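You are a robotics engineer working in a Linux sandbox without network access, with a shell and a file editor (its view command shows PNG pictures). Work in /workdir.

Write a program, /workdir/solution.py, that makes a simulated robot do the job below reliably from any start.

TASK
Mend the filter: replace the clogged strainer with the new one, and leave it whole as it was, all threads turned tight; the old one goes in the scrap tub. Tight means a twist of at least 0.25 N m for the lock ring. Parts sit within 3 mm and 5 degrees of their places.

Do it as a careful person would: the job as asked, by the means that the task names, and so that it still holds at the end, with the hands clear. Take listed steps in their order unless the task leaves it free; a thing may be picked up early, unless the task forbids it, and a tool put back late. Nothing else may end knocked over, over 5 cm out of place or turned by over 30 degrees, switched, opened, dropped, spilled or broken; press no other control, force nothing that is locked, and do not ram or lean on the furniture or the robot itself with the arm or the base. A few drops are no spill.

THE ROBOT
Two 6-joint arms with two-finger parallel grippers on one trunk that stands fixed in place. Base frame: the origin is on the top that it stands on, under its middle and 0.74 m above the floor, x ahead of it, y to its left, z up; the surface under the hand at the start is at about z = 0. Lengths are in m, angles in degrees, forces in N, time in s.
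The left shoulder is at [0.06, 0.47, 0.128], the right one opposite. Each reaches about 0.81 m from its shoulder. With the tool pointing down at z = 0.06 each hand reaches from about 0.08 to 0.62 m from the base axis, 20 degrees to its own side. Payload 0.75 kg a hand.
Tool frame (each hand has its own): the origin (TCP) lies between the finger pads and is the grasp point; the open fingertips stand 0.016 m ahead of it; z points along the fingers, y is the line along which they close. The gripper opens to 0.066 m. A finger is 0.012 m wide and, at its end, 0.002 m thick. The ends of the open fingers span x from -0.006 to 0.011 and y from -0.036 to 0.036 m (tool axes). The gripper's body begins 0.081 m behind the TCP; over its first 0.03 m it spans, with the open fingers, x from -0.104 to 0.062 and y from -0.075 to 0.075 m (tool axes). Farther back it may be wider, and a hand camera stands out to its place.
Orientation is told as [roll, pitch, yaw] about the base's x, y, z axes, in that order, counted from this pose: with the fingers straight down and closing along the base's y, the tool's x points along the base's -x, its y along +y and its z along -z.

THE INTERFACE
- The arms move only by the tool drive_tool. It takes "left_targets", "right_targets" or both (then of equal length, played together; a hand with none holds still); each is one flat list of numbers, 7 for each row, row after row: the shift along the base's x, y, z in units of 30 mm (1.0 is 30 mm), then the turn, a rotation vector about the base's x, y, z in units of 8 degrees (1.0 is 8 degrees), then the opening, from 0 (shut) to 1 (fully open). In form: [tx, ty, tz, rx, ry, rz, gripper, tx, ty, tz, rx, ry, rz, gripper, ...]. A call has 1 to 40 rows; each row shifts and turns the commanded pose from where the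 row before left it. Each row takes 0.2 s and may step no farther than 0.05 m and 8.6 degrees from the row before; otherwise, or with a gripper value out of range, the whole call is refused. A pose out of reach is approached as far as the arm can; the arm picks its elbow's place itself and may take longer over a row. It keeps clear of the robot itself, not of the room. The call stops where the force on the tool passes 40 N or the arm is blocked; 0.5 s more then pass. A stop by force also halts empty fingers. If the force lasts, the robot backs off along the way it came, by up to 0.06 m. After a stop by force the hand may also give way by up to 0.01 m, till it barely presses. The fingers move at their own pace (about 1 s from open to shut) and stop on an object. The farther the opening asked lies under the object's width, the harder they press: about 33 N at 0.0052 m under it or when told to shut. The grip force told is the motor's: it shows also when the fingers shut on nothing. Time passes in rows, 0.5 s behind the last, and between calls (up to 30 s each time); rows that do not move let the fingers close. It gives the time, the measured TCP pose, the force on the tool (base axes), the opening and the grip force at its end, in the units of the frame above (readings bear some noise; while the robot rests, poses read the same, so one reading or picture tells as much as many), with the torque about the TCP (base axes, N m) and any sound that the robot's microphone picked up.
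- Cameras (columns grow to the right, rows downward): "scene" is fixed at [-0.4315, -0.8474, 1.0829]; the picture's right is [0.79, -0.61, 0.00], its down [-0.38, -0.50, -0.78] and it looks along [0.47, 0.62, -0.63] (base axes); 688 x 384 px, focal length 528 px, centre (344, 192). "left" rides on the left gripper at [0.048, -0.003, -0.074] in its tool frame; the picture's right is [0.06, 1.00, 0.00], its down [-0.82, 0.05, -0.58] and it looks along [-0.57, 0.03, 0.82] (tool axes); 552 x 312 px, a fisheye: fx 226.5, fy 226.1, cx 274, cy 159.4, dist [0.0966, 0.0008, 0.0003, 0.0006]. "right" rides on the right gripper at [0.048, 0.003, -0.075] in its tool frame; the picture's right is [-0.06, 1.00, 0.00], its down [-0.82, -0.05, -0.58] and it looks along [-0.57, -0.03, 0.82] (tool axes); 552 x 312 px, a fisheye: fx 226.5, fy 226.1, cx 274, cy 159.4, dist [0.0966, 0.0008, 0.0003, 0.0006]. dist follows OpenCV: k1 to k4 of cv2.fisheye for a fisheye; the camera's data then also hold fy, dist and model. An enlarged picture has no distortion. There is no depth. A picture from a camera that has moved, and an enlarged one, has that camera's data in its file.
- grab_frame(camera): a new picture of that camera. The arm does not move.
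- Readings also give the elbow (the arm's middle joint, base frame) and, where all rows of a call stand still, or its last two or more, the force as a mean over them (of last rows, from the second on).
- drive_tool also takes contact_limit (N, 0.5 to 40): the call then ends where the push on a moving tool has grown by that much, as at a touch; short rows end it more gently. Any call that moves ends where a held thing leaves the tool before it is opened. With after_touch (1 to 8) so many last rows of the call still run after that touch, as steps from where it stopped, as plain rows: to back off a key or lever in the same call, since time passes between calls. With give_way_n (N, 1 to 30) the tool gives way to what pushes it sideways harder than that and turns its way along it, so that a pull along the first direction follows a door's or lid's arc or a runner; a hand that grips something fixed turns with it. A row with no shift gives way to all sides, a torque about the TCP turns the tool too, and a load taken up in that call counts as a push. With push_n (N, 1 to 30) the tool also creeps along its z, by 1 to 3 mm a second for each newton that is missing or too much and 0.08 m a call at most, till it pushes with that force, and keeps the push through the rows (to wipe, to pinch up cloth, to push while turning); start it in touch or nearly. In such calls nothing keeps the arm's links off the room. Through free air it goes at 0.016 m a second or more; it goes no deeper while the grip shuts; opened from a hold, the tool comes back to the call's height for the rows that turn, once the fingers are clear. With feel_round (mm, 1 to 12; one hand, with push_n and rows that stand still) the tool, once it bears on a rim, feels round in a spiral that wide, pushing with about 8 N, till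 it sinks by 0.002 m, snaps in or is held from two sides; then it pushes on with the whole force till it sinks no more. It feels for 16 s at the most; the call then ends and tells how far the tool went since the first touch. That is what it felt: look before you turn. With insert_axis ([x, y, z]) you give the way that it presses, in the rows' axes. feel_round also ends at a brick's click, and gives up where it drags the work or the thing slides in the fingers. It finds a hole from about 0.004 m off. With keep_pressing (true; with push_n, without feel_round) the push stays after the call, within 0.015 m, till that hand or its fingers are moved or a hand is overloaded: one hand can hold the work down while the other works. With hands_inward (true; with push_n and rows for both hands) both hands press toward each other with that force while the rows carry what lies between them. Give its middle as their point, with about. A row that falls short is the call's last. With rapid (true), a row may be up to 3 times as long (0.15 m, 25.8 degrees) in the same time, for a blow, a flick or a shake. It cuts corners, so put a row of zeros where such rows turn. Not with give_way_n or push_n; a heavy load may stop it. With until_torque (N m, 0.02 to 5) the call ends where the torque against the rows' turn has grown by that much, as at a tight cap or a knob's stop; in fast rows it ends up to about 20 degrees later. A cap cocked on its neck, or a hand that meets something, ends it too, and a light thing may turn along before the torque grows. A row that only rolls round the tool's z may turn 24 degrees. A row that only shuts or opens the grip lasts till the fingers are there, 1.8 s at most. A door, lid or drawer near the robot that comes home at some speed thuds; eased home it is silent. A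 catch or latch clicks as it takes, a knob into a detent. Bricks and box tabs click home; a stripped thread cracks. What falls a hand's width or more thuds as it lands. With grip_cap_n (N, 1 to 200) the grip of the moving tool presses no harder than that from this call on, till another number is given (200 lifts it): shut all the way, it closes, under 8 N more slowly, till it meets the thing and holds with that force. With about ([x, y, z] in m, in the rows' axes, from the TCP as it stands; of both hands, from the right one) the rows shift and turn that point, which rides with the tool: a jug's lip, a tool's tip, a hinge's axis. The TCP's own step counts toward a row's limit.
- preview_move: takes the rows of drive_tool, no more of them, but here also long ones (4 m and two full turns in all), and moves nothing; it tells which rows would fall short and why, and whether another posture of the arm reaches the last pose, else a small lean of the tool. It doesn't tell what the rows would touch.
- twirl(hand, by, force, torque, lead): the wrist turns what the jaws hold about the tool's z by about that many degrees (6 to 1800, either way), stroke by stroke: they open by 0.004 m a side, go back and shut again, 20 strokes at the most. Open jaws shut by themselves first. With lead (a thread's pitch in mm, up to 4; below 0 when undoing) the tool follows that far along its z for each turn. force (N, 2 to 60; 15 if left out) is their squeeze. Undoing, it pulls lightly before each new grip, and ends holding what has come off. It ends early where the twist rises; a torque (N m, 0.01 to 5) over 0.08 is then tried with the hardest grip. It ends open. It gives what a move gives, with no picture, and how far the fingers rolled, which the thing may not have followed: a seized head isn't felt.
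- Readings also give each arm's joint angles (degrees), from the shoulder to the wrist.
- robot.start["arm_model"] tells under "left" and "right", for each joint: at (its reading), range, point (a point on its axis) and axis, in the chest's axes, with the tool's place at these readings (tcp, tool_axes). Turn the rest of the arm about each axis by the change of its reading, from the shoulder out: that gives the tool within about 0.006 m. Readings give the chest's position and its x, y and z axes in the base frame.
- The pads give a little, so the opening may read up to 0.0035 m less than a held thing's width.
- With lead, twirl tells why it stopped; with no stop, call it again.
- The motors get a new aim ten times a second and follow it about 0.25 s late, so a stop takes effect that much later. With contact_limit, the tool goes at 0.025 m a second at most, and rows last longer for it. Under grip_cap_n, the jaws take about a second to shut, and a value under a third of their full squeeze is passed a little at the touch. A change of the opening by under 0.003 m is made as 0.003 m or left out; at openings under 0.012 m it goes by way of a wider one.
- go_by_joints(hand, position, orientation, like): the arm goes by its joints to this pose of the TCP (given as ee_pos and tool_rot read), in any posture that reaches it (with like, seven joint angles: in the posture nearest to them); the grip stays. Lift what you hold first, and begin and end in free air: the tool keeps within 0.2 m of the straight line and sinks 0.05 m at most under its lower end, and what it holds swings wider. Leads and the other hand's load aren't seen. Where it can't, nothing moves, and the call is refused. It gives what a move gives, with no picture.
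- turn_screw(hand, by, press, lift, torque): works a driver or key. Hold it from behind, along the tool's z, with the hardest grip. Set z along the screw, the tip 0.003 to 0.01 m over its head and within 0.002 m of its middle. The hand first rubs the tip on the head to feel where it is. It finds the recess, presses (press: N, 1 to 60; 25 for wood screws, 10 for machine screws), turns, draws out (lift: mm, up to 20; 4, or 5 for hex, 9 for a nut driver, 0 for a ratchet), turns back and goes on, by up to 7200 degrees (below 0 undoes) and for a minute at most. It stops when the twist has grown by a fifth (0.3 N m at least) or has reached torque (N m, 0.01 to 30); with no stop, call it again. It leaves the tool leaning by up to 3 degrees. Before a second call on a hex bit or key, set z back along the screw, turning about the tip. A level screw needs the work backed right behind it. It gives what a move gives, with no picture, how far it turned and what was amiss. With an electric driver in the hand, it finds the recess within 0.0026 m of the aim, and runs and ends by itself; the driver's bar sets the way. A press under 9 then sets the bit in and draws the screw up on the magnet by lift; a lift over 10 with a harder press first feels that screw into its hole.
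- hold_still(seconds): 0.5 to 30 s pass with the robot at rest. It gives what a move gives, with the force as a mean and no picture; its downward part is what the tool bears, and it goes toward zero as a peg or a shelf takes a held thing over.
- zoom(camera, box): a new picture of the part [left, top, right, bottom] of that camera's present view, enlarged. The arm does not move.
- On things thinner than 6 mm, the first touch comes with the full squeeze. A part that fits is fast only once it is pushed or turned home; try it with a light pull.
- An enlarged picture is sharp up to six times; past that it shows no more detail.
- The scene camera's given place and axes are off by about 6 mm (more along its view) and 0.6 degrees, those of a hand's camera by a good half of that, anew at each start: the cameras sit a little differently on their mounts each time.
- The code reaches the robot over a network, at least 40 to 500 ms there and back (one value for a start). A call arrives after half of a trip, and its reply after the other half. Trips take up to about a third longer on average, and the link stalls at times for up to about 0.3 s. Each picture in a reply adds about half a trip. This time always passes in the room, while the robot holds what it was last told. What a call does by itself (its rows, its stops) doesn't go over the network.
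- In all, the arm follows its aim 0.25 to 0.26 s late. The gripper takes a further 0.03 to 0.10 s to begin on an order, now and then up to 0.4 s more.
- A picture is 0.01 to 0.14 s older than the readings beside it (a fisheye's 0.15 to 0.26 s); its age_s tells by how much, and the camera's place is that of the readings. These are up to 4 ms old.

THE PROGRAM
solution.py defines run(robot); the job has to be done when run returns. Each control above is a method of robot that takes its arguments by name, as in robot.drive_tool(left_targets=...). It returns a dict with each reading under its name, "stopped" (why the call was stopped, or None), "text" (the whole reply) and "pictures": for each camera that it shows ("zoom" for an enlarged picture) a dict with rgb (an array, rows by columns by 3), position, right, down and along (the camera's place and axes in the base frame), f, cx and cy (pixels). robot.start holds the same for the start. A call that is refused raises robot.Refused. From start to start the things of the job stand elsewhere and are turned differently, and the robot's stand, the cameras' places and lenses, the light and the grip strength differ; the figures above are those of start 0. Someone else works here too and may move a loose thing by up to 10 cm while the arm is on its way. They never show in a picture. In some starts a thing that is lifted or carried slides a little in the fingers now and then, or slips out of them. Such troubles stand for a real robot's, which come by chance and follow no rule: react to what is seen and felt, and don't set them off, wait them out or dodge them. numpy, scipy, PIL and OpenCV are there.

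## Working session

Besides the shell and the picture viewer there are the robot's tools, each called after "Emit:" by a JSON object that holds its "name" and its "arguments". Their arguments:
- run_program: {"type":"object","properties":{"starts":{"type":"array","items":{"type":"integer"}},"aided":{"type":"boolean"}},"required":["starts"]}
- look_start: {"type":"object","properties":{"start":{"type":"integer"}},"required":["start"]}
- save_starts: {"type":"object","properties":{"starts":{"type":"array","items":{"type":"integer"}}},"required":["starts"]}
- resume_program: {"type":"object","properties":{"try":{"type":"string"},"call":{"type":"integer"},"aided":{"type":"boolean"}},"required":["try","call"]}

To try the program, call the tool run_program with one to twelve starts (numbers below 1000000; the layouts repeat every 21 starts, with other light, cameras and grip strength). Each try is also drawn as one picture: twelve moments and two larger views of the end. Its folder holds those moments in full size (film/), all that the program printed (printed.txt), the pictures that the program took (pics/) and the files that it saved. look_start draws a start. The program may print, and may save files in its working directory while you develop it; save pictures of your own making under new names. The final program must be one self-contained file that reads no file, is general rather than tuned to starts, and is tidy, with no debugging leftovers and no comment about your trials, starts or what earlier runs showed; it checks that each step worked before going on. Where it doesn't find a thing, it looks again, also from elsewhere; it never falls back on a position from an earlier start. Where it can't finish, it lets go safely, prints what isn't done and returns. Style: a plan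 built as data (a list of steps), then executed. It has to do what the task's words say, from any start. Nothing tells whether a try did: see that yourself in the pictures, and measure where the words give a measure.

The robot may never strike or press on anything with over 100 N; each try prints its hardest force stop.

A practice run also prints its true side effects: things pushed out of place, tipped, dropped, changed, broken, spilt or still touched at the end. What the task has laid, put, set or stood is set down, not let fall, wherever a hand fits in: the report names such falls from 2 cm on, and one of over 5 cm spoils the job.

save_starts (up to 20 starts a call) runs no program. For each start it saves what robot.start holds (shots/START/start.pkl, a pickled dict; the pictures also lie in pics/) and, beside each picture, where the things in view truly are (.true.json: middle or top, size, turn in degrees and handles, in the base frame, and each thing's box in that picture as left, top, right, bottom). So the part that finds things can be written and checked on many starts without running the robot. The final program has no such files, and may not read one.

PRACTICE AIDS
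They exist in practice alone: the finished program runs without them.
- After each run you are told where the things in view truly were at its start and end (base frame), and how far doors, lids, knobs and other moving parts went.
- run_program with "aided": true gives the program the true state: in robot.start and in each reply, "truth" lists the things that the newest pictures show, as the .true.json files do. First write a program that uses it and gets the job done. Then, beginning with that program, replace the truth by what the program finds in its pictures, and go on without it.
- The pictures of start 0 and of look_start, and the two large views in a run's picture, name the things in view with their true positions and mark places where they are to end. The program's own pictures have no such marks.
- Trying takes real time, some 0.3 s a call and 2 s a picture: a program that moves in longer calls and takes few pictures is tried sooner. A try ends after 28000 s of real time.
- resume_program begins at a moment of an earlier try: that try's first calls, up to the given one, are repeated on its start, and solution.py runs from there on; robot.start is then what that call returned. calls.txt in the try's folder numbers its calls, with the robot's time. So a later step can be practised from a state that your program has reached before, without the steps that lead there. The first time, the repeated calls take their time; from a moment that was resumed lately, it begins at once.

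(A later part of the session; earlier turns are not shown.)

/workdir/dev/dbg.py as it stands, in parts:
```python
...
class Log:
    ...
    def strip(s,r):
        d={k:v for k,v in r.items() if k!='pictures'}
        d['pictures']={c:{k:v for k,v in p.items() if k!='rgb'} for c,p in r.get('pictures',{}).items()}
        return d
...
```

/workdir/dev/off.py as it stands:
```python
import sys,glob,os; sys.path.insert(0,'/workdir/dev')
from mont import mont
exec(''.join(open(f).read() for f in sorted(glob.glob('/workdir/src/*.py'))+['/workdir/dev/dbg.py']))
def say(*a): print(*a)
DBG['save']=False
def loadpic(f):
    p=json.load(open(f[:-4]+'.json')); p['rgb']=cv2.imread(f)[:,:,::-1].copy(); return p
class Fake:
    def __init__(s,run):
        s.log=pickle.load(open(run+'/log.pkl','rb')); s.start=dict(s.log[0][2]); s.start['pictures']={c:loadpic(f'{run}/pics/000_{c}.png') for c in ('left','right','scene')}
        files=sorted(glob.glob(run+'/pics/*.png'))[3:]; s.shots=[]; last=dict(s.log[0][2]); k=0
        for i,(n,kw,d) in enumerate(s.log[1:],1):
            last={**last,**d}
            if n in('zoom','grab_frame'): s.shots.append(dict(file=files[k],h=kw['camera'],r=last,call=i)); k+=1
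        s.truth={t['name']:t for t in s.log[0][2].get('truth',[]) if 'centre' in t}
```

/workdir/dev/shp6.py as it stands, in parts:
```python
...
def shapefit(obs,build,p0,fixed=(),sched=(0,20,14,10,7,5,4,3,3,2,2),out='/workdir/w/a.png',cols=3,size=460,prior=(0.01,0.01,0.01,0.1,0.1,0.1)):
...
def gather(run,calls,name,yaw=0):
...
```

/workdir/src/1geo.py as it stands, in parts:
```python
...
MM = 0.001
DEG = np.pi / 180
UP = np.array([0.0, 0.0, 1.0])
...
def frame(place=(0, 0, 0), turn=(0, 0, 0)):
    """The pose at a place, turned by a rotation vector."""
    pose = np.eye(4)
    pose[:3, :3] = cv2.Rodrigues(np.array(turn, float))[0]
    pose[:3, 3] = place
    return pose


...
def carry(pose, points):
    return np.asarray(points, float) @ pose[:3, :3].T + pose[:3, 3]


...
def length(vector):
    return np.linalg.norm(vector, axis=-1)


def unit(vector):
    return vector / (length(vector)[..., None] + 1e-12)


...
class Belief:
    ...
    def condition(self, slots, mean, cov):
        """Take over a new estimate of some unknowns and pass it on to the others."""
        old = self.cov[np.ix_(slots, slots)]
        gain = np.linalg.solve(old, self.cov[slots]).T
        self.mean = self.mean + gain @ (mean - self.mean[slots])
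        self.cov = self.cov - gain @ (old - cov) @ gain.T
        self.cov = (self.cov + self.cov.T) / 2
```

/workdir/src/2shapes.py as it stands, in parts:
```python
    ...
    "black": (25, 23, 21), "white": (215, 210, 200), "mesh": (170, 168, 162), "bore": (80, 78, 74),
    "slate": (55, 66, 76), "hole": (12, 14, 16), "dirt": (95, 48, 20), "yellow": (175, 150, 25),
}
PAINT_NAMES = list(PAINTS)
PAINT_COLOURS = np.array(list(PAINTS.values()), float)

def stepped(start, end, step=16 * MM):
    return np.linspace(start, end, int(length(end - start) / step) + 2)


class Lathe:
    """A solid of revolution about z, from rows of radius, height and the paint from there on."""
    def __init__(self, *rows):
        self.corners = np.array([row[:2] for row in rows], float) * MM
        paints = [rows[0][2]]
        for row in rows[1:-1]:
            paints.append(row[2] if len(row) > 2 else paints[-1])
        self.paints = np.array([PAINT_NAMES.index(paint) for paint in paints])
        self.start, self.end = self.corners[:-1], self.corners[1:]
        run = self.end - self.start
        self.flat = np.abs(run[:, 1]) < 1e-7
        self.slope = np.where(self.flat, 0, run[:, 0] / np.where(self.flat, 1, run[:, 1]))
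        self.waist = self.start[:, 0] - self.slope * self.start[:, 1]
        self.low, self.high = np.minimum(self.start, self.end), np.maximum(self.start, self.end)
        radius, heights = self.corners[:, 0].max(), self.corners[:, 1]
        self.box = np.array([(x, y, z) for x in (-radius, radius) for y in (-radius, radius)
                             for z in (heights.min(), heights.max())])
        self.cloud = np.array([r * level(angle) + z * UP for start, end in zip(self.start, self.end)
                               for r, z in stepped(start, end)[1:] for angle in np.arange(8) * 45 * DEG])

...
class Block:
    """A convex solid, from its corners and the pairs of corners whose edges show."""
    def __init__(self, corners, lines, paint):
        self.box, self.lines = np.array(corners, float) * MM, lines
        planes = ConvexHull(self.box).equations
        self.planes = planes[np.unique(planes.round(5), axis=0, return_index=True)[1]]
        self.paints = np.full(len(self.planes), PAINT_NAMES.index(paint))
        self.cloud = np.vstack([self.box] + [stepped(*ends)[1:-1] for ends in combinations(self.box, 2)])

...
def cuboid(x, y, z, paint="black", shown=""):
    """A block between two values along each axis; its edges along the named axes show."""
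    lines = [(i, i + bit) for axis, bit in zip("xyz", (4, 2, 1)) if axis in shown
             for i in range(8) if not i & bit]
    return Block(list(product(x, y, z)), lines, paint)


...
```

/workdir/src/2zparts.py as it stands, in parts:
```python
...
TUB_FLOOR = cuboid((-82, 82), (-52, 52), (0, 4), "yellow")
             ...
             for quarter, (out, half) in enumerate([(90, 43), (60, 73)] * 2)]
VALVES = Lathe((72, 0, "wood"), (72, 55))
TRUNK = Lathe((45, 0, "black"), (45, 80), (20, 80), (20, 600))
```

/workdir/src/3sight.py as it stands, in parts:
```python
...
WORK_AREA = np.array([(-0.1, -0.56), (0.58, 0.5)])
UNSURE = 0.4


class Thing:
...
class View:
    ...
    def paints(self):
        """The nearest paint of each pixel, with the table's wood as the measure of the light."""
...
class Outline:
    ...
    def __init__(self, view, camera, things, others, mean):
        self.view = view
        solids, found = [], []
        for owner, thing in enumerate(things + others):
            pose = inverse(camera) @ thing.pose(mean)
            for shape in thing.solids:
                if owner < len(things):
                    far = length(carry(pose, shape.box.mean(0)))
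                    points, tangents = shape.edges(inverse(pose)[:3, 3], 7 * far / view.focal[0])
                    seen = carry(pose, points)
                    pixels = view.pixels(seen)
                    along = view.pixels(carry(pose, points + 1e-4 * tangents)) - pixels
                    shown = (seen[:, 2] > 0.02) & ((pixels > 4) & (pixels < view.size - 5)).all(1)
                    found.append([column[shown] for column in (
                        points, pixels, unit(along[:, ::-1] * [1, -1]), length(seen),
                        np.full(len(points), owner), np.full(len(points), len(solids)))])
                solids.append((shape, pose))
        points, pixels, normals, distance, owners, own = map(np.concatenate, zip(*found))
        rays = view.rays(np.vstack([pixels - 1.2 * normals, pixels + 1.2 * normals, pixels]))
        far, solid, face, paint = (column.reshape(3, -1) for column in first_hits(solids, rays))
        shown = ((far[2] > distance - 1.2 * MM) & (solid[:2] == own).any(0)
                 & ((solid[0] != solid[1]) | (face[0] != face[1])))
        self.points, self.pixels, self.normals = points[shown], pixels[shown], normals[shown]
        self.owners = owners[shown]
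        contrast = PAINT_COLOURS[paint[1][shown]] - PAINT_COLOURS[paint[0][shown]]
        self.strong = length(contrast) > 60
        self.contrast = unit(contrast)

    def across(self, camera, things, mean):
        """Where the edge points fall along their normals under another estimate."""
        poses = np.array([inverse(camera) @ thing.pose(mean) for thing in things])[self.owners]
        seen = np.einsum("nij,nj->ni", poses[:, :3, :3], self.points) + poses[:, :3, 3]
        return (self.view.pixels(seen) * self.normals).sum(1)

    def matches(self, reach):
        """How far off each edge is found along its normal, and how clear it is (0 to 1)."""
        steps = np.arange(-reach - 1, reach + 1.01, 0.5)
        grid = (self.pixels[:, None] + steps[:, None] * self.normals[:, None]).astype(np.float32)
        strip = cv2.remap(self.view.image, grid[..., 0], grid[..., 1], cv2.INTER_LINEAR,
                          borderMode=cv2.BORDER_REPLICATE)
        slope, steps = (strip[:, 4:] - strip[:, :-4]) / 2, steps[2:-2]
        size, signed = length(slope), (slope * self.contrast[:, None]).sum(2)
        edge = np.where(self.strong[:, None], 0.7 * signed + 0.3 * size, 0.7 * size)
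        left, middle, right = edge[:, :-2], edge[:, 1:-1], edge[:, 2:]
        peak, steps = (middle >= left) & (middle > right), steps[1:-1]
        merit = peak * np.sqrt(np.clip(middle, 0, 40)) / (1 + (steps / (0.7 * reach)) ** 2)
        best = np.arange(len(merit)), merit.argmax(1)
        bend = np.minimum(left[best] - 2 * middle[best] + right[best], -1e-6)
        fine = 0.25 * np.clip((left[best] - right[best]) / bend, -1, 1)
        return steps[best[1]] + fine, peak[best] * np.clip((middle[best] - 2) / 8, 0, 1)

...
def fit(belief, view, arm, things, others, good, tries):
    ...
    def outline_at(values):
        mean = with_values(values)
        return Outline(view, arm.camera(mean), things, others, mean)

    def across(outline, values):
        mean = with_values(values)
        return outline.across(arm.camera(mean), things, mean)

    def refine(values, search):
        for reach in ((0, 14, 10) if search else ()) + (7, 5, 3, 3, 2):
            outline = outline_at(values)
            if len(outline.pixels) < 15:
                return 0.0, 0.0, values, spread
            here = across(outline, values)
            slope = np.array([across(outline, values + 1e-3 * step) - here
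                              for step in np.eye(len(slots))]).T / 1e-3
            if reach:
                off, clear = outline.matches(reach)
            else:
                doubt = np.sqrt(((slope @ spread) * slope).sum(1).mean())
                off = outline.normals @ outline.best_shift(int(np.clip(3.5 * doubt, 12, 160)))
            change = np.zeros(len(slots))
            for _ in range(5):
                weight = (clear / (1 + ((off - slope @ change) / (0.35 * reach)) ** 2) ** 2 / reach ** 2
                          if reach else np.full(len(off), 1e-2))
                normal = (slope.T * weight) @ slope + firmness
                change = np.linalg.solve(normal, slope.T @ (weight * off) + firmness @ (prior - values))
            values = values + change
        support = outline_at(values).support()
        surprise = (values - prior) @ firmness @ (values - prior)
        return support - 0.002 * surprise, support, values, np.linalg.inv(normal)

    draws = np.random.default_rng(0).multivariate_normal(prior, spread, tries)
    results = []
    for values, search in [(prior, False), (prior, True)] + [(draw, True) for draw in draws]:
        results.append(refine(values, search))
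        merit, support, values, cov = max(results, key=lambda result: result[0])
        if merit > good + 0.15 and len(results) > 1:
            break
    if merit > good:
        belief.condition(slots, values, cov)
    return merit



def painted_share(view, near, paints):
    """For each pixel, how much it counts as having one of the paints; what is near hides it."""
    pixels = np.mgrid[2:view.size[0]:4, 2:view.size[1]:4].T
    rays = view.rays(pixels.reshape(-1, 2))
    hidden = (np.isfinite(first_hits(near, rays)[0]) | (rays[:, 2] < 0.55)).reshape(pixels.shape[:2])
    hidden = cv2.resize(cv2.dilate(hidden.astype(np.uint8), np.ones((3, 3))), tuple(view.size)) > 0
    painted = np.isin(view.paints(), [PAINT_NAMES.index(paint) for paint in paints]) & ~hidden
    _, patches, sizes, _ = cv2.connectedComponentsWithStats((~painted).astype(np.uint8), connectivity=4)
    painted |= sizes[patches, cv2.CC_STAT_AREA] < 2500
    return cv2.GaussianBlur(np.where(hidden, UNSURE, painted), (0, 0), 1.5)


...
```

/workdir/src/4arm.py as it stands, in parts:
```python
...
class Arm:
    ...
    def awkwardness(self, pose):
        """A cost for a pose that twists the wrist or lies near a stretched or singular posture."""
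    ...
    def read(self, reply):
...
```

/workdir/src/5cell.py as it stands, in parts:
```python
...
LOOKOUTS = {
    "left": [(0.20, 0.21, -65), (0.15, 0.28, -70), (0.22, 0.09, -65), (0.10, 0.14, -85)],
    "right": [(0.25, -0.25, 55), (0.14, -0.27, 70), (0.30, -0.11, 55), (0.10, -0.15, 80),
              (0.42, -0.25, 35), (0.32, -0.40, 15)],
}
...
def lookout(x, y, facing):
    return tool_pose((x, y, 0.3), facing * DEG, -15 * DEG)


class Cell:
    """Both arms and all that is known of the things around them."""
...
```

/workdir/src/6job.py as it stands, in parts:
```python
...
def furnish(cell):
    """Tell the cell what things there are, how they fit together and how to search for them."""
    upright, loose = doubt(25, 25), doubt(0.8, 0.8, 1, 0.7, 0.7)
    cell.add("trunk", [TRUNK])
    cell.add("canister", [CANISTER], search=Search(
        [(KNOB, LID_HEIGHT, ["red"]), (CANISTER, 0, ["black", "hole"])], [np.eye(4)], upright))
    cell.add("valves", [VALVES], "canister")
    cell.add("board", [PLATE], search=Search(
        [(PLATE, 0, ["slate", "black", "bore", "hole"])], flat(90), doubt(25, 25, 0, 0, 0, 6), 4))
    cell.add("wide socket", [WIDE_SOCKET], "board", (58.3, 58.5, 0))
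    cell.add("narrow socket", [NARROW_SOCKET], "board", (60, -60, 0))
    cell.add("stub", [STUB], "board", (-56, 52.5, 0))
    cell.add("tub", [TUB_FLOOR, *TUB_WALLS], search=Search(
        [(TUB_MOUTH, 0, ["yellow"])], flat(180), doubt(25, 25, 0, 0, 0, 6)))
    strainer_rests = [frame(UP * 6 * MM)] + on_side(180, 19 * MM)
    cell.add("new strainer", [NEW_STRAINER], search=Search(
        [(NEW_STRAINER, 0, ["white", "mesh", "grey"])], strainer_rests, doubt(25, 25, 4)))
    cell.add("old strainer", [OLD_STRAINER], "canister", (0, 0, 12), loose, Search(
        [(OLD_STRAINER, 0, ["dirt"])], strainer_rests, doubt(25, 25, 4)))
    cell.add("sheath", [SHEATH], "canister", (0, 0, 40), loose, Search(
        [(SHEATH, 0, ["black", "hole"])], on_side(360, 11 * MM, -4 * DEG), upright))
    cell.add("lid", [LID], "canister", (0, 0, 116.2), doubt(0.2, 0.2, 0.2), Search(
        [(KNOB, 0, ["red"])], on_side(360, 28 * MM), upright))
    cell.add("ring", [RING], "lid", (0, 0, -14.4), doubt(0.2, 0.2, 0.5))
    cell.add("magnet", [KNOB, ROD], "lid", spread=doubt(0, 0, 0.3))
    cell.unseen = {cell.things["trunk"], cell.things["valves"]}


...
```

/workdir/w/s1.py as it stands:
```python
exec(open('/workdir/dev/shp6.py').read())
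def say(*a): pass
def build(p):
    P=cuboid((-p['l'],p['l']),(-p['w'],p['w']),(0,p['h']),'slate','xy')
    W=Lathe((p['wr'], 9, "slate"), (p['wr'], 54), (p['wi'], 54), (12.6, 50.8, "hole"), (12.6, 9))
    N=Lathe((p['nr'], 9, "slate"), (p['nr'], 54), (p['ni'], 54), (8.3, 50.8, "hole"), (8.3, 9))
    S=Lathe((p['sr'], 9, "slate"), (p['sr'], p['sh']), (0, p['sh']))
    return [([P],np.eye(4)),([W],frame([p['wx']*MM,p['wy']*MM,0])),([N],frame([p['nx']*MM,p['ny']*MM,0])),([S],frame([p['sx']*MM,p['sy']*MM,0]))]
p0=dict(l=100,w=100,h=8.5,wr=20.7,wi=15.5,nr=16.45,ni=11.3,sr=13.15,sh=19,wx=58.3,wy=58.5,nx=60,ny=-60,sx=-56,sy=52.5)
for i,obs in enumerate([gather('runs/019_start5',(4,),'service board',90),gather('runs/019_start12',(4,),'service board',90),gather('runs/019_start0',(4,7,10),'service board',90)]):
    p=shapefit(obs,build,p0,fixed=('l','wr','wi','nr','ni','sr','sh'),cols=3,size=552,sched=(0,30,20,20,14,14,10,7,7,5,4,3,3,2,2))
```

View /workdir/w/a.png

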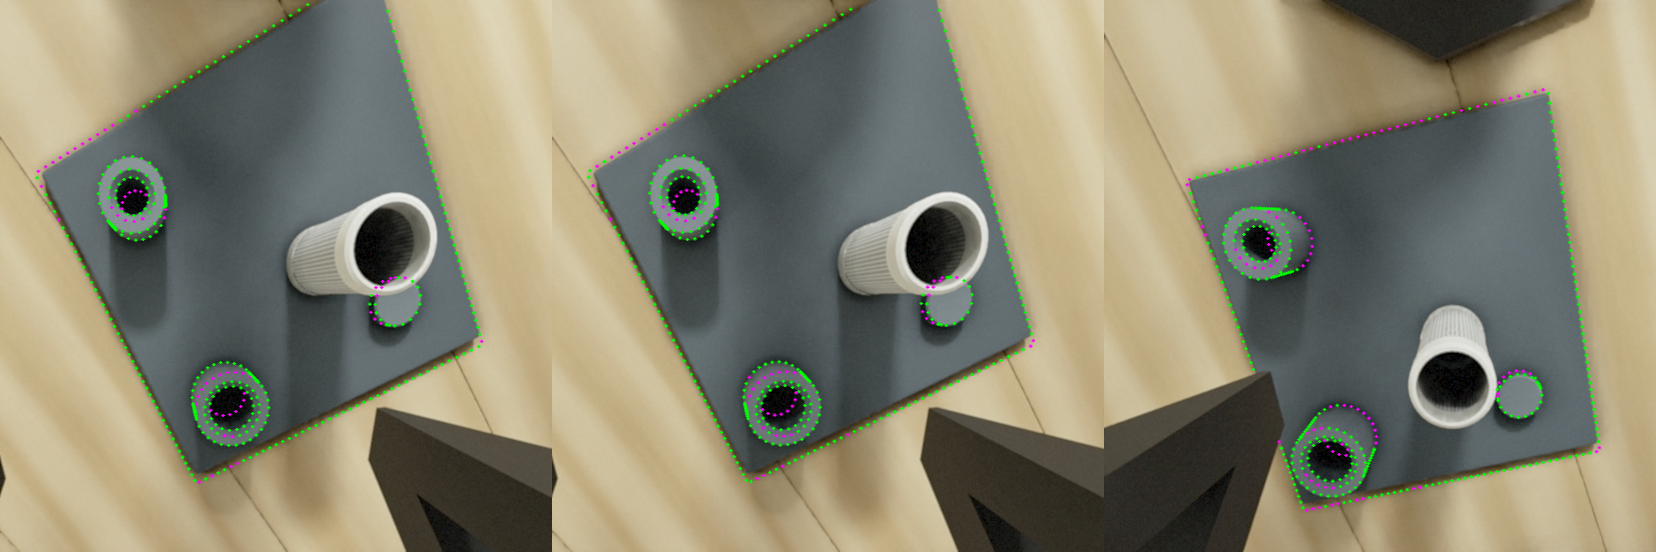

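```bash
cd /workdir; python3 - <<'E'
import cv2,glob,numpy as np
fs=sorted(glob.glob('runs/019_start0/pics/*zoom.png')); print(fs[:8])
a=cv2.imread('runs/019_start0/pics/'+[f for f in fs][1].split('/')[-1]); b=cv2.imread(fs[3]); c=cv2.imread(fs[4])
def cr(im,x,y,s=140): return cv2.resize((255*(im[y:y+s,x:x+s]/255.)**0.7).astype(np.uint8),(460,460),interpolation=cv2.INTER_CUBIC)
cv2.imwrite('w/a.png',np.vstack([np.hstack([cr(a,10,100),cr(a,140,380),cr(a,400,270)]),np.hstack([cr(b,380,50),cr(b,50,130),cr(c,380,412)])]))
E
```

```text
['runs/019_start0/pics/002_zoom.png', 'runs/019_start0/pics/004_zoom.png', 'runs/019_start0/pics/008_zoom.png', 'runs/019_start0/pics/011_zoom.png', 'runs/019_start0/pics/014_zoom.png', 'runs/019_start0/pics/015_zoom.png', 'runs/019_start0/pics/016_zoom.png', 'runs/019_start0/pics/017_zoom.png']
```

View /workdir/w/a.png

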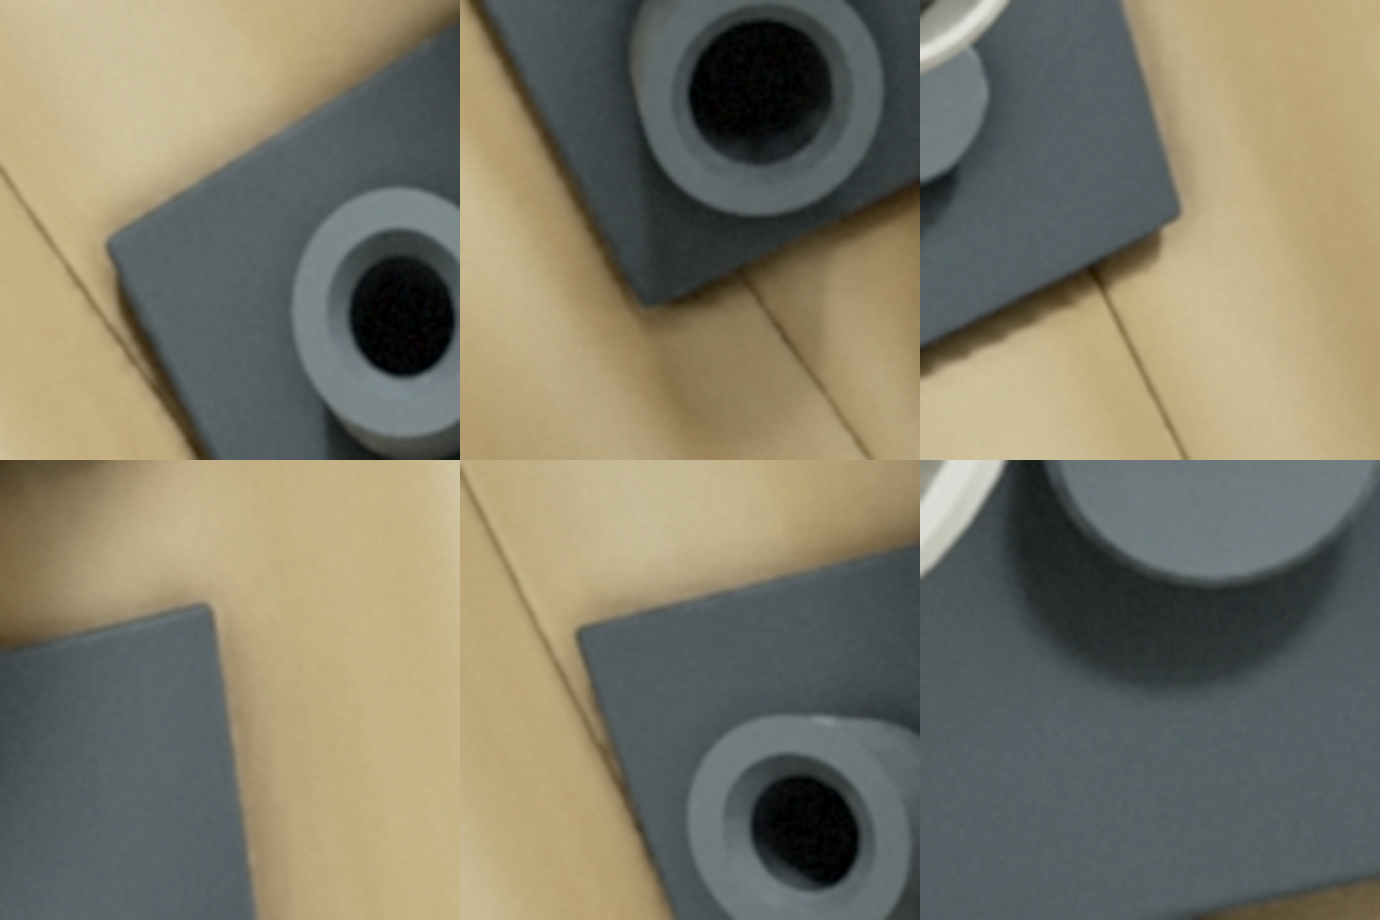

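```bash
cd /workdir; python3 - <<'E'
import re
s=open('src/3sight.py').read()
old=s[s.index("        contrast = PAINT_COLOURS[paint[1][shown]]"):s.index("    def across(self")]
new='''        first, second = PAINT_COLOURS[paint[:2, shown]]
        hue = np.cross(first, second) * 2 / length(first + second)[:, None]
        self.strong, self.tinted = length(second - first) > 60, length(hue) > 50
        self.contrast, self.hue = unit(second - first), unit(hue)

'''
s=s.replace(old,new)
old=s[s.index("        slope, steps = (strip[:, 4:]"):s.index("        left, middle, right = edge")]
new='''        slope, steps = (strip[:, 4:] - strip[:, :-4]) / 2, steps[2:-2]
        size, signed = length(slope), (slope * self.contrast[:, None]).sum(2)
        edge = np.where(self.strong[:, None], 0.7 * signed + 0.3 * size, 0.7 * size)
        hue = (np.cross(strip[:, 2:-2], slope) * self.hue[:, None]).sum(2) / length(strip.mean(1))[:, None]
        edge = np.where(self.tinted[:, None], 2 * hue + 0.1 * edge, edge)
'''
s=s.replace(old,new)
s=s.replace('''        """How far off each edge is found along its normal, and how clear it is (0 to 1)."""''','''        """How far off each edge is found along its normal, and how clear it is (0 to 1).

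        Between paints of different hue the change of hue counts most, which a shadow lacks.
        """''')
open('src/3sight.py','w').write(s)
E
python3 w/s1.py
```

```text
{'w': (100.01, 0.14), 'h': (2.46, 1.26), 'wx': (58.41, 0.48), 'wy': (58.7, 0.46), 'nx': (58.76, 0.48), 'ny': (-59.66, 0.32), 'sx': (-55.3, 0.25), 'sy': (53.89, 0.43)}
0 0.95 [20.6 -1.9  4.9 -0.7 -3.8 -2.8]
{'w': (99.97, 0.13), 'h': (3.24, 1.09), 'wx': (59.64, 0.29), 'wy': (58.87, 0.41), 'nx': (59.75, 0.3), 'ny': (-59.72, 0.32), 'sx': (-54.56, 0.35), 'sy': (53.93, 0.38)}
0 0.92 [10.6  3.1  0.8 -0.1 -2.3 -0.4]
{'w': (100.12, 0.07), 'h': (4.24, 0.37), 'wx': (59.74, 0.13), 'wy': (59.15, 0.15), 'nx': (59.71, 0.13), 'ny': (-59.86, 0.14), 'sx': (-54.86, 0.15), 'sy': (54.2, 0.16)}
0 0.91 [  6.7 -16.9   4.9  -3.1   0.   -3.3]
1 0.91 [  6.7 -16.9   4.7  -3.1   0.1  -3.3]
2 0.94 [ 15.9 -22.9   4.6  -2.6  -1.6  -3.2]
```

View /workdir/w/a.png

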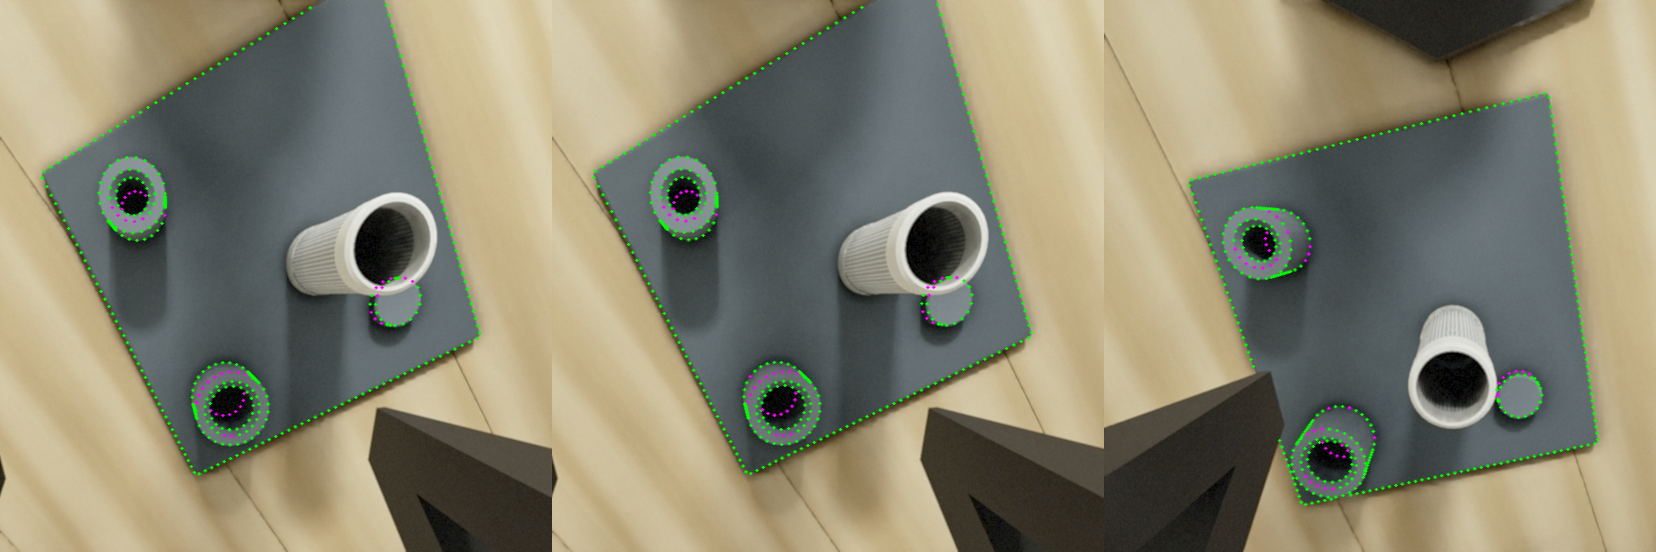

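```bash
cd /workdir; cat > w/s1.py <<'E'
exec(open('/workdir/dev/shp6.py').read())
def say(*a): pass
def build(p):
    P=cuboid((-100,100),(-100,100),(0,9),'slate','xy')
    W=Lathe((p['wr'], 9, "slate"), (p['wr'], p['H']), (p['wi'], p['H']), (p['wb'], p['H']-3, "hole"), (p['wb'], 9))
    N=Lathe((p['nr'], 9, "slate"), (p['nr'], p['H2']), (p['ni'], p['H2']), (p['nb'], p['H2']-3, "hole"), (p['nb'], 9))
    S=Lathe((p['sr'], 9, "slate"), (p['sr'], p['sh']), (0, p['sh']))
    return [([P],np.eye(4)),([W],frame([p['wx']*MM,p['wy']*MM,0])),([N],frame([p['nx']*MM,p['ny']*MM,0])),([S],frame([p['sx']*MM,p['sy']*MM,0]))]
p0=dict(H=54,H2=54,wb=12.6,nb=8.3,wr=20.7,wi=15.5,nr=16.45,ni=11.3,sr=13.15,sh=19,wx=60,wy=60,nx=60,ny=-60,sx=-55,sy=55)
obs=gather('runs/019_start5',(4,),'service board',90)+gather('runs/019_start12',(4,),'service board',90)+gather('runs/019_start0',(4,10),'service board',90)
p=shapefit(obs,build,p0,cols=2,size=552,sched=(0,30,20,20,14,14,10,7,7,5,4,3,3,2,2))
def build(p):
    walls=[Block(carry(frame(turn=UP * quarter * 90 * DEG),
                         [(out - inward, side * half, z) for side in (1, -1)
                          for inward, z in ((0, 50), (p['t'], 50), (5, 0), (8, 0))]), [(0, 4)], "yellow")
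             for quarter, (out, half) in enumerate([(p['l'], 40), (p['w'], 70)] * 2)]
    return [([TUB_FLOOR]+walls,np.eye(4))]
obs=gather('runs/019_start5',(12,18),'scrap tub',0)+gather('runs/019_start12',(12,15,18),'scrap tub',0)
p=shapefit(obs,build,dict(l=90,w=56,t=3),fixed=('t',),cols=3,size=460,sched=(0,30,20,20,14,14,10,7,7,5,4,3,3,2,2),prior=(0.01,0.01,0.1,0.1,0.1,0.1))
E
python3 w/s1.py
```

```text
{'H': (53.39, 0.59), 'H2': (53.75, 0.73), 'wb': (13.25, 0.22), 'nb': (8.48, 0.16), 'wr': (21.2, 0.07), 'wi': (12.62, 0.11), 'nr': (16.61, 0.06), 'ni': (8.27, 0.09), 'sr': (13.35, 0.08), 'sh': (20.28, 0.82), 'wx': (60.26, 0.14), 'wy': (60.39, 0.18), 'nx': (60.25, 0.15), 'ny': (-60.11, 0.13), 'sx': (-55.48, 0.15), 'sy': (55.04, 0.23)}
0 0.96 [21.1 -1.9 -1.3 -0.9 -3.5 -2.8]
1 0.93 [10.8  3.2 -5.  -0.2 -2.3 -0.3]
2 0.92 [  6.5 -17.2   0.4  -3.   -0.4  -3.3]
3 0.95 [ 16.2 -23.1   0.4  -2.7  -1.   -3.3]
{'l': (87.57, 0.39), 'w': (57.73, 0.26)}
0 0.84 [-14.4  -9.3  -1.5  -2.4   5.7  -0.5]
1 0.7 [-13.5 -10.6  -3.8  -1.8   3.6  -0.6]
2 0.92 [-1.2  9.1  2.   0.9  1.3 -2.9]
3 0.88 [-1.4  8.   2.   1.   1.9 -2.9]
4 0.85 [-4.6  5.7  0.2  1.1  1.9 -2.9]
```

View /workdir/w/a.png

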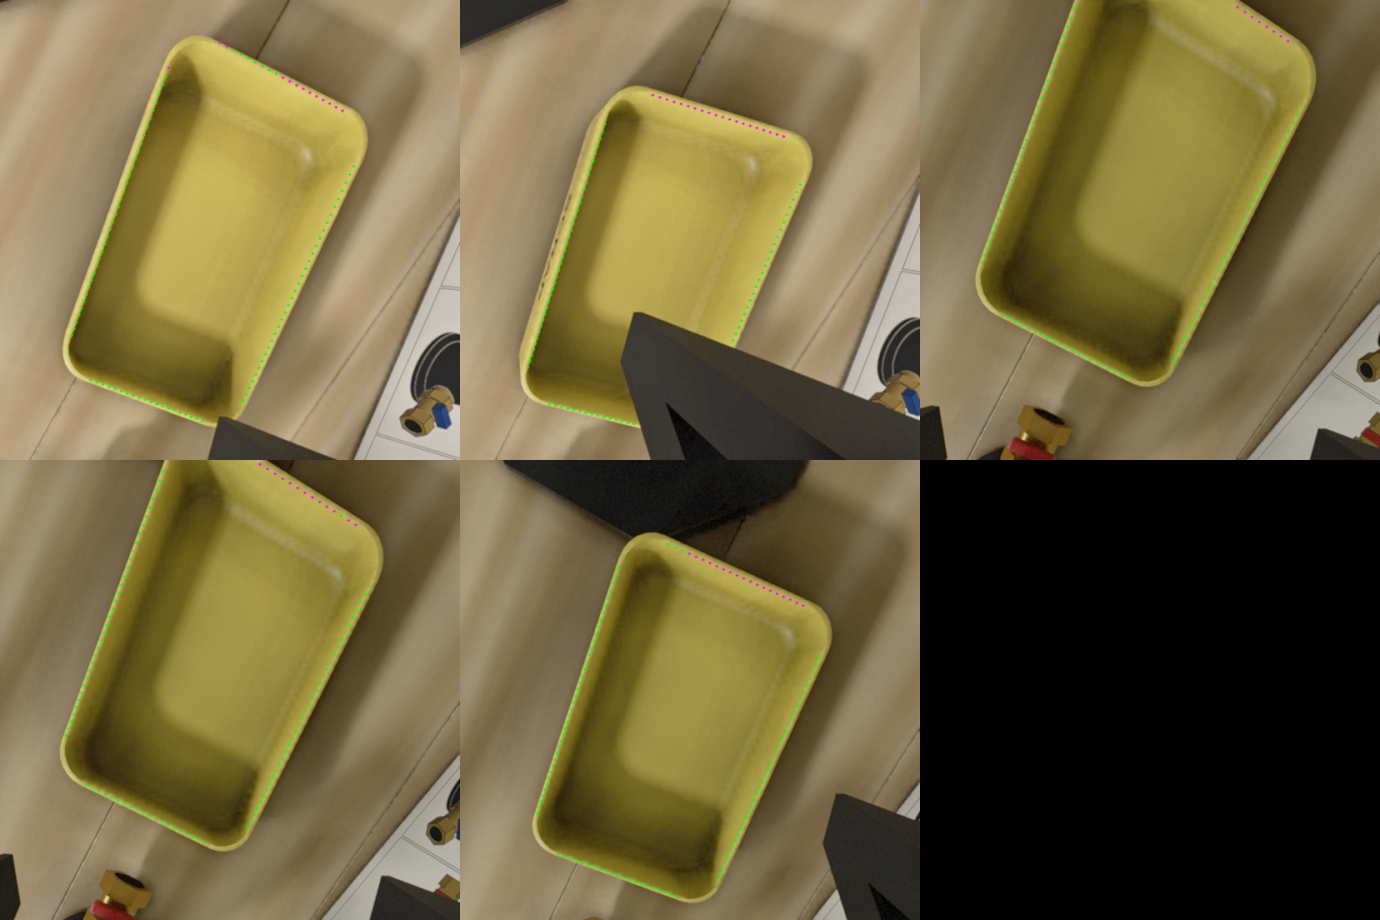

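```bash
cd /workdir; cat > w/s1.py <<'E'
exec(open('/workdir/dev/shp6.py').read())
def say(*a): pass
def build(p):
    walls=[Block(carry(frame(turn=UP * quarter * 90 * DEG),
                         [(out - inward, side * half, z) for side in (1, -1)
                          for inward, z in ((0, 50), (p['t'], 50), (p['t'], 0), (0, 0))]), [(0, 4),(1,5)], "yellow")
             for quarter, (out, half) in enumerate([(p['l'], 42), (p['w'], 72)] * 2)]
    return [([TUB_FLOOR]+walls,np.eye(4))]
obs=gather('runs/019_start5',(12,18),'scrap tub',0)+gather('runs/019_start12',(12,15,18),'scrap tub',0)
p=shapefit(obs,build,dict(l=90,w=60,t=3),fixed=('l',),cols=3,size=460,sched=(0,30,20,20,14,14,10,7,7,5,4,3,3,2,2),prior=(0.01,0.01,0.1,0.1,0.1,0.1))
E
python3 w/s1.py
```

```text
{'w': (59.36, 0.09), 't': (0.24, 0.09)}
0 0.72 [-11.5  -7.8  -8.7  -2.5   0.7  -0.8]
1 0.68 [-11.7 -10.4 -10.6  -2.7   4.4  -0.8]
2 0.94 [ 0.7 11.  -5.7  1.1 -2.2 -2.9]
3 0.88 [-2.1  9.5 -7.4  0.9  1.9 -3. ]
4 0.82 [-4.1  5.1 -9.1  1.1  2.  -2.9]
```

View /workdir/w/a.png

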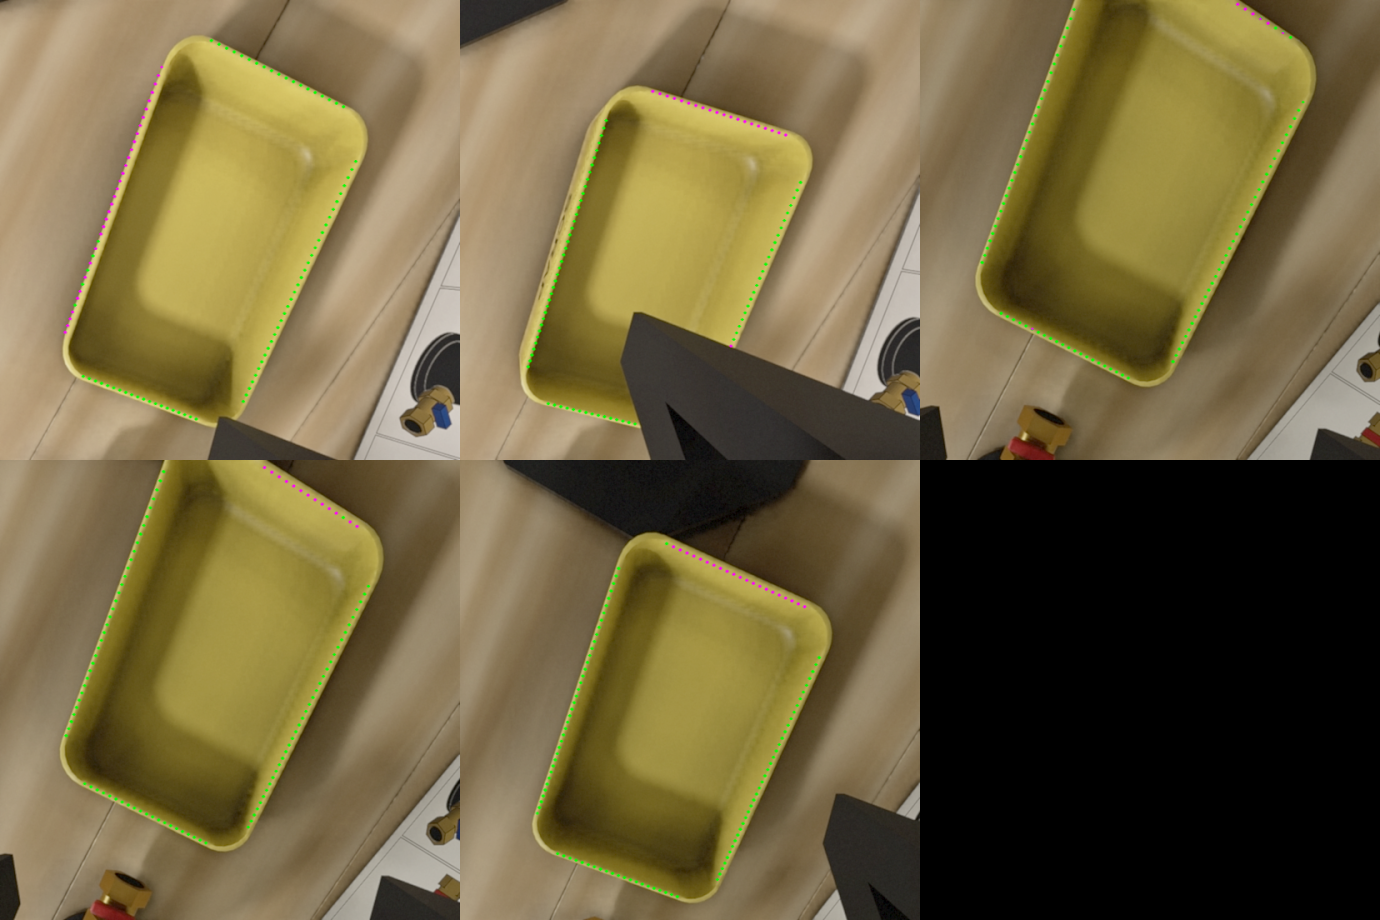

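```bash
cd /workdir; python3 - <<'E'
import cv2,glob,numpy as np
f=sorted(glob.glob('runs/019_start5/pics/*zoom.png'))[5]; print(f)
im=cv2.imread(f)[:,:,::-1]
print(im[300,368:402].tolist()); print(im[250,130:160].tolist())
cv2.imwrite('w/a.png',cv2.resize(cv2.imread(f),None,fx=1.6,fy=1.6,interpolation=cv2.INTER_CUBIC))
E
```

```text
runs/019_start5/pics/014_zoom.png
[[173, 148, 47], [173, 149, 47], [173, 149, 47], [174, 149, 47], [174, 150, 47], [175, 150, 48], [178, 153, 51], [179, 154, 52], [179, 155, 53], [184, 160, 58], [187, 163, 61], [186, 163, 63], [180, 157, 61], [168, 145, 56], [154, 132, 56], [127, 108, 49], [86, 68, 26], [62, 44, 14], [60, 41, 18], [62, 45, 23], [64, 47, 24], [66, 47, 26], [67, 48, 26], [69, 50, 28], [69, 52, 28], [70, 53, 29], [72, 56, 31], [76, 58, 33], [78, 59, 33], [79, 61, 35], [78, 60, 34], [81, 62, 36], [83, 64, 37], [84, 64, 37]]
[[82, 65, 36], [111, 93, 53], [162, 144, 87], [186, 166, 94], [190, 170, 86], [195, 176, 83], [194, 174, 78], [185, 164, 69], [173, 151, 60], [155, 133, 50], [131, 111, 39], [98, 79, 19], [69, 52, 2], [61, 45, 1], [63, 47, 4], [65, 48, 6], [65, 49, 6], [67, 50, 7], [69, 52, 8], [70, 53, 9], [72, 55, 10], [73, 57, 12], [77, 59, 13], [78, 60, 12], [79, 61, 13], [78, 61, 12], [80, 63, 13], [81, 64, 13], [81, 63, 13], [82, 64, 13]]
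```

View /workdir/w/a.png

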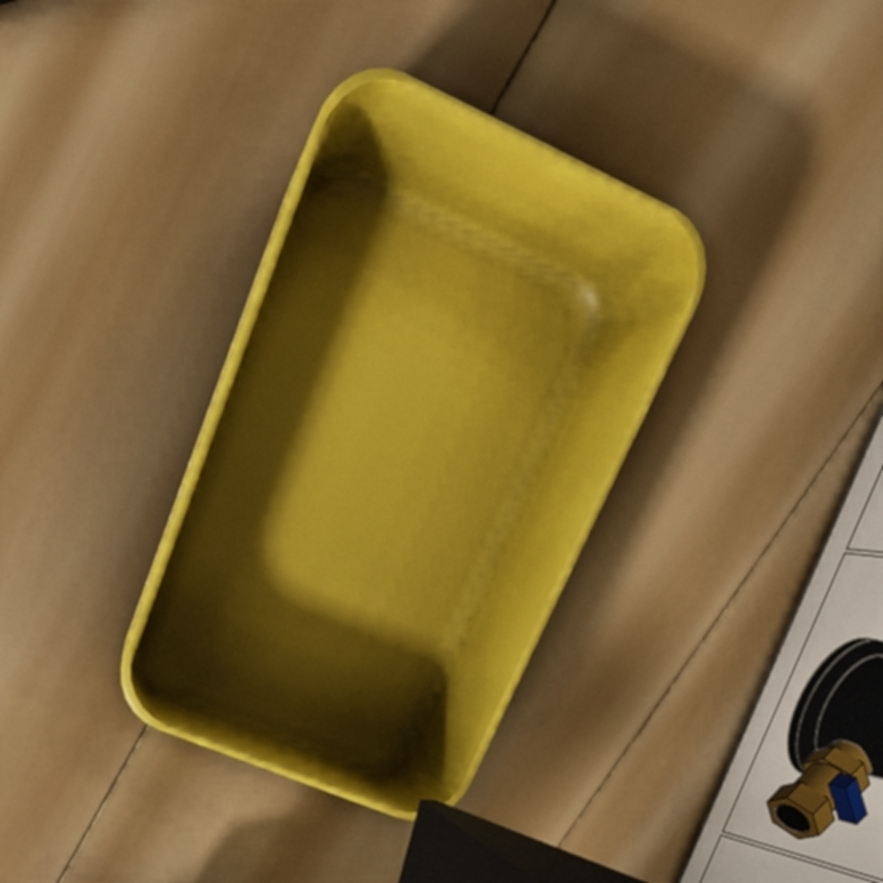

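```bash
cd /workdir; python3 - <<'E'
s=open('src/3sight.py').read()
old=s[s.index("        first, second = PAINT_COLOURS[paint[:2, shown]]"):s.index("    def across(self")]
new='''        first, second = PAINT_COLOURS[paint[:2, shown]]
        self.contrast, self.strong = unit(second - first), length(second - first) > 75
        self.hue = unit(np.cross(first, second))
        self.tinted = np.isin(paint[:2, shown], paint_codes("slate", "wood")).all(0) & self.strong

'''
s=s.replace(old,new)
s=s.replace("        Between paints of different hue the change of hue counts most, which a shadow lacks.","        Between slate and wood the change of hue counts, which the board's shadow lacks.")
s=s.replace("np.isin(view.paints(), [PAINT_NAMES.index(paint) for paint in paints])","np.isin(view.paints(), paint_codes(*paints))")
old=s[s.index("            values = values + change\n"):s.index("def painted_share")]
new='''            values = values + change
        support = outline_at(values).support()
        surprise = (values - prior) @ firmness @ (values - prior)
        return support - 0.002 * min(surprise, 0.5 * surprise + 10), values, normal - firmness, weight.sum()

    draws = np.random.default_rng(0).multivariate_normal(prior, spread, tries)
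    results = []
    for values, search in [(prior, False), (prior, True)] + [(draw, True) for draw in draws]:
        results.append(refine(values, search))
        merit, values, evidence, amount = max(results, key=lambda result: result[0])
        if merit > good + 0.15 and len(results) > 1:
            break
    if merit > good:
        pull = (evidence + firmness) @ (values - prior)
        share = min(1.0, PICTURE_WORTH / amount)
        cov = np.linalg.inv(share * evidence + firmness)
        belief.condition(slots, prior + share * cov @ pull, cov)
    return merit


'''
s=s.replace(old,new).replace("return 0.0, 0.0, values, spread","return 0.0, values, None, None").replace("min(surprise, 0.5 * surprise + 10)","surprise")
s=s.replace("UNSURE = 0.4\n","UNSURE = 0.4\nPICTURE_WORTH = 10  # the errors along an outline go together: it tells as much as so many points\n")
open('src/3sight.py','w').write(s)
s=open('src/2shapes.py').read()
s=s.replace('''def stepped(''','''def paint_codes(*names):
    return [PAINT_NAMES.index(name) for name in names]


def stepped(''',1).replace("np.array([PAINT_NAMES.index(paint) for paint in paints])","np.array(paint_codes(*paints))").replace("np.full(len(self.planes), PAINT_NAMES.index(paint))","np.array(paint_codes(paint) * len(self.planes))").replace('"yellow": (175, 150, 25)','"yellow": (175, 150, 32)')
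open('src/2shapes.py','w').write(s)
s=open('src/2zparts.py').read()
old=s[s.index("PLATE ="):s.index("VALVES =")]
new='''PLATE = cuboid((-100, 100), (-100, 100), (0, 9), "slate", "xy")
WIDE_SOCKET = Lathe((21, 9, "slate"), (21, 54), (15.6, 54), (12.6, 50.8, "hole"), (12.6, 9))
NARROW_SOCKET = Lathe((16.5, 9, "slate"), (16.5, 54), (11.3, 54), (8.3, 50.8, "hole"), (8.3, 9))
STUB = Lathe((13.3, 9, "slate"), (13.3, 20), (0, 20))
TUB_FLOOR = cuboid((-84, 84), (-54, 54), (0, 4), "yellow")
TUB_MOUTH = cuboid((-90, 90), (-60, 60), (46, 50), "yellow")
TUB_WALLS = [Block(carry(frame(turn=UP * quarter * 90 * DEG),
                         list(product((out - 3, out), (-half, half), (0, 50)))), [(1, 3), (5, 7)], "yellow")
             for quarter, (out, half) in enumerate([(90, 44), (60, 74)] * 2)]
'''
s=s.replace(old,new); open('src/2zparts.py','w').write(s)
s=open('src/6job.py').read()
s=s.replace("(58.3, 58.5, 0)","(60, 60, 0)").replace("(-56, 52.5, 0)","(-55, 55, 0)"); open('src/6job.py','w').write(s)
E
sed -i 's/dict(l=90,w=60,t=3),fixed=(.l.,)/dict(l=90,w=60,t=3),fixed=("l",)/' w/s1.py; python3 w/s1.py; python3 - <<'E'
import sys; sys.path.insert(0,'/workdir/dev')
from off import *
F=Fake('/workdir/runs/018_start1'); C=Cell(F)
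for s in LOOKOUTS:
    print(s,[round(C.arms[s].awkwardness(lookout(*p)),1) for p in LOOKOUTS[s]])
E
```

```text
{'w': (59.96, 0.05), 't': (0.2, 0.09)}
0 1.0 [-11.   -8.9  -4.6  -2.    0.8  -0.7]
1 1.0 [-10.7  -8.7  -8.9  -1.4   3.7  -0.5]
2 1.0 [-0.3  9.5  0.9  0.8  1.2 -2.9]
3 1.0 [-0.2  8.5  1.2  0.8  1.2 -3. ]
4 1.0 [-3.6  6.  -0.7  0.8  1.4 -2.9]
left [np.float64(0.0), np.float64(0.0), inf, inf]
right [np.float64(0.0), np.float64(0.0), inf, inf, inf, np.float64(0.0)]
```

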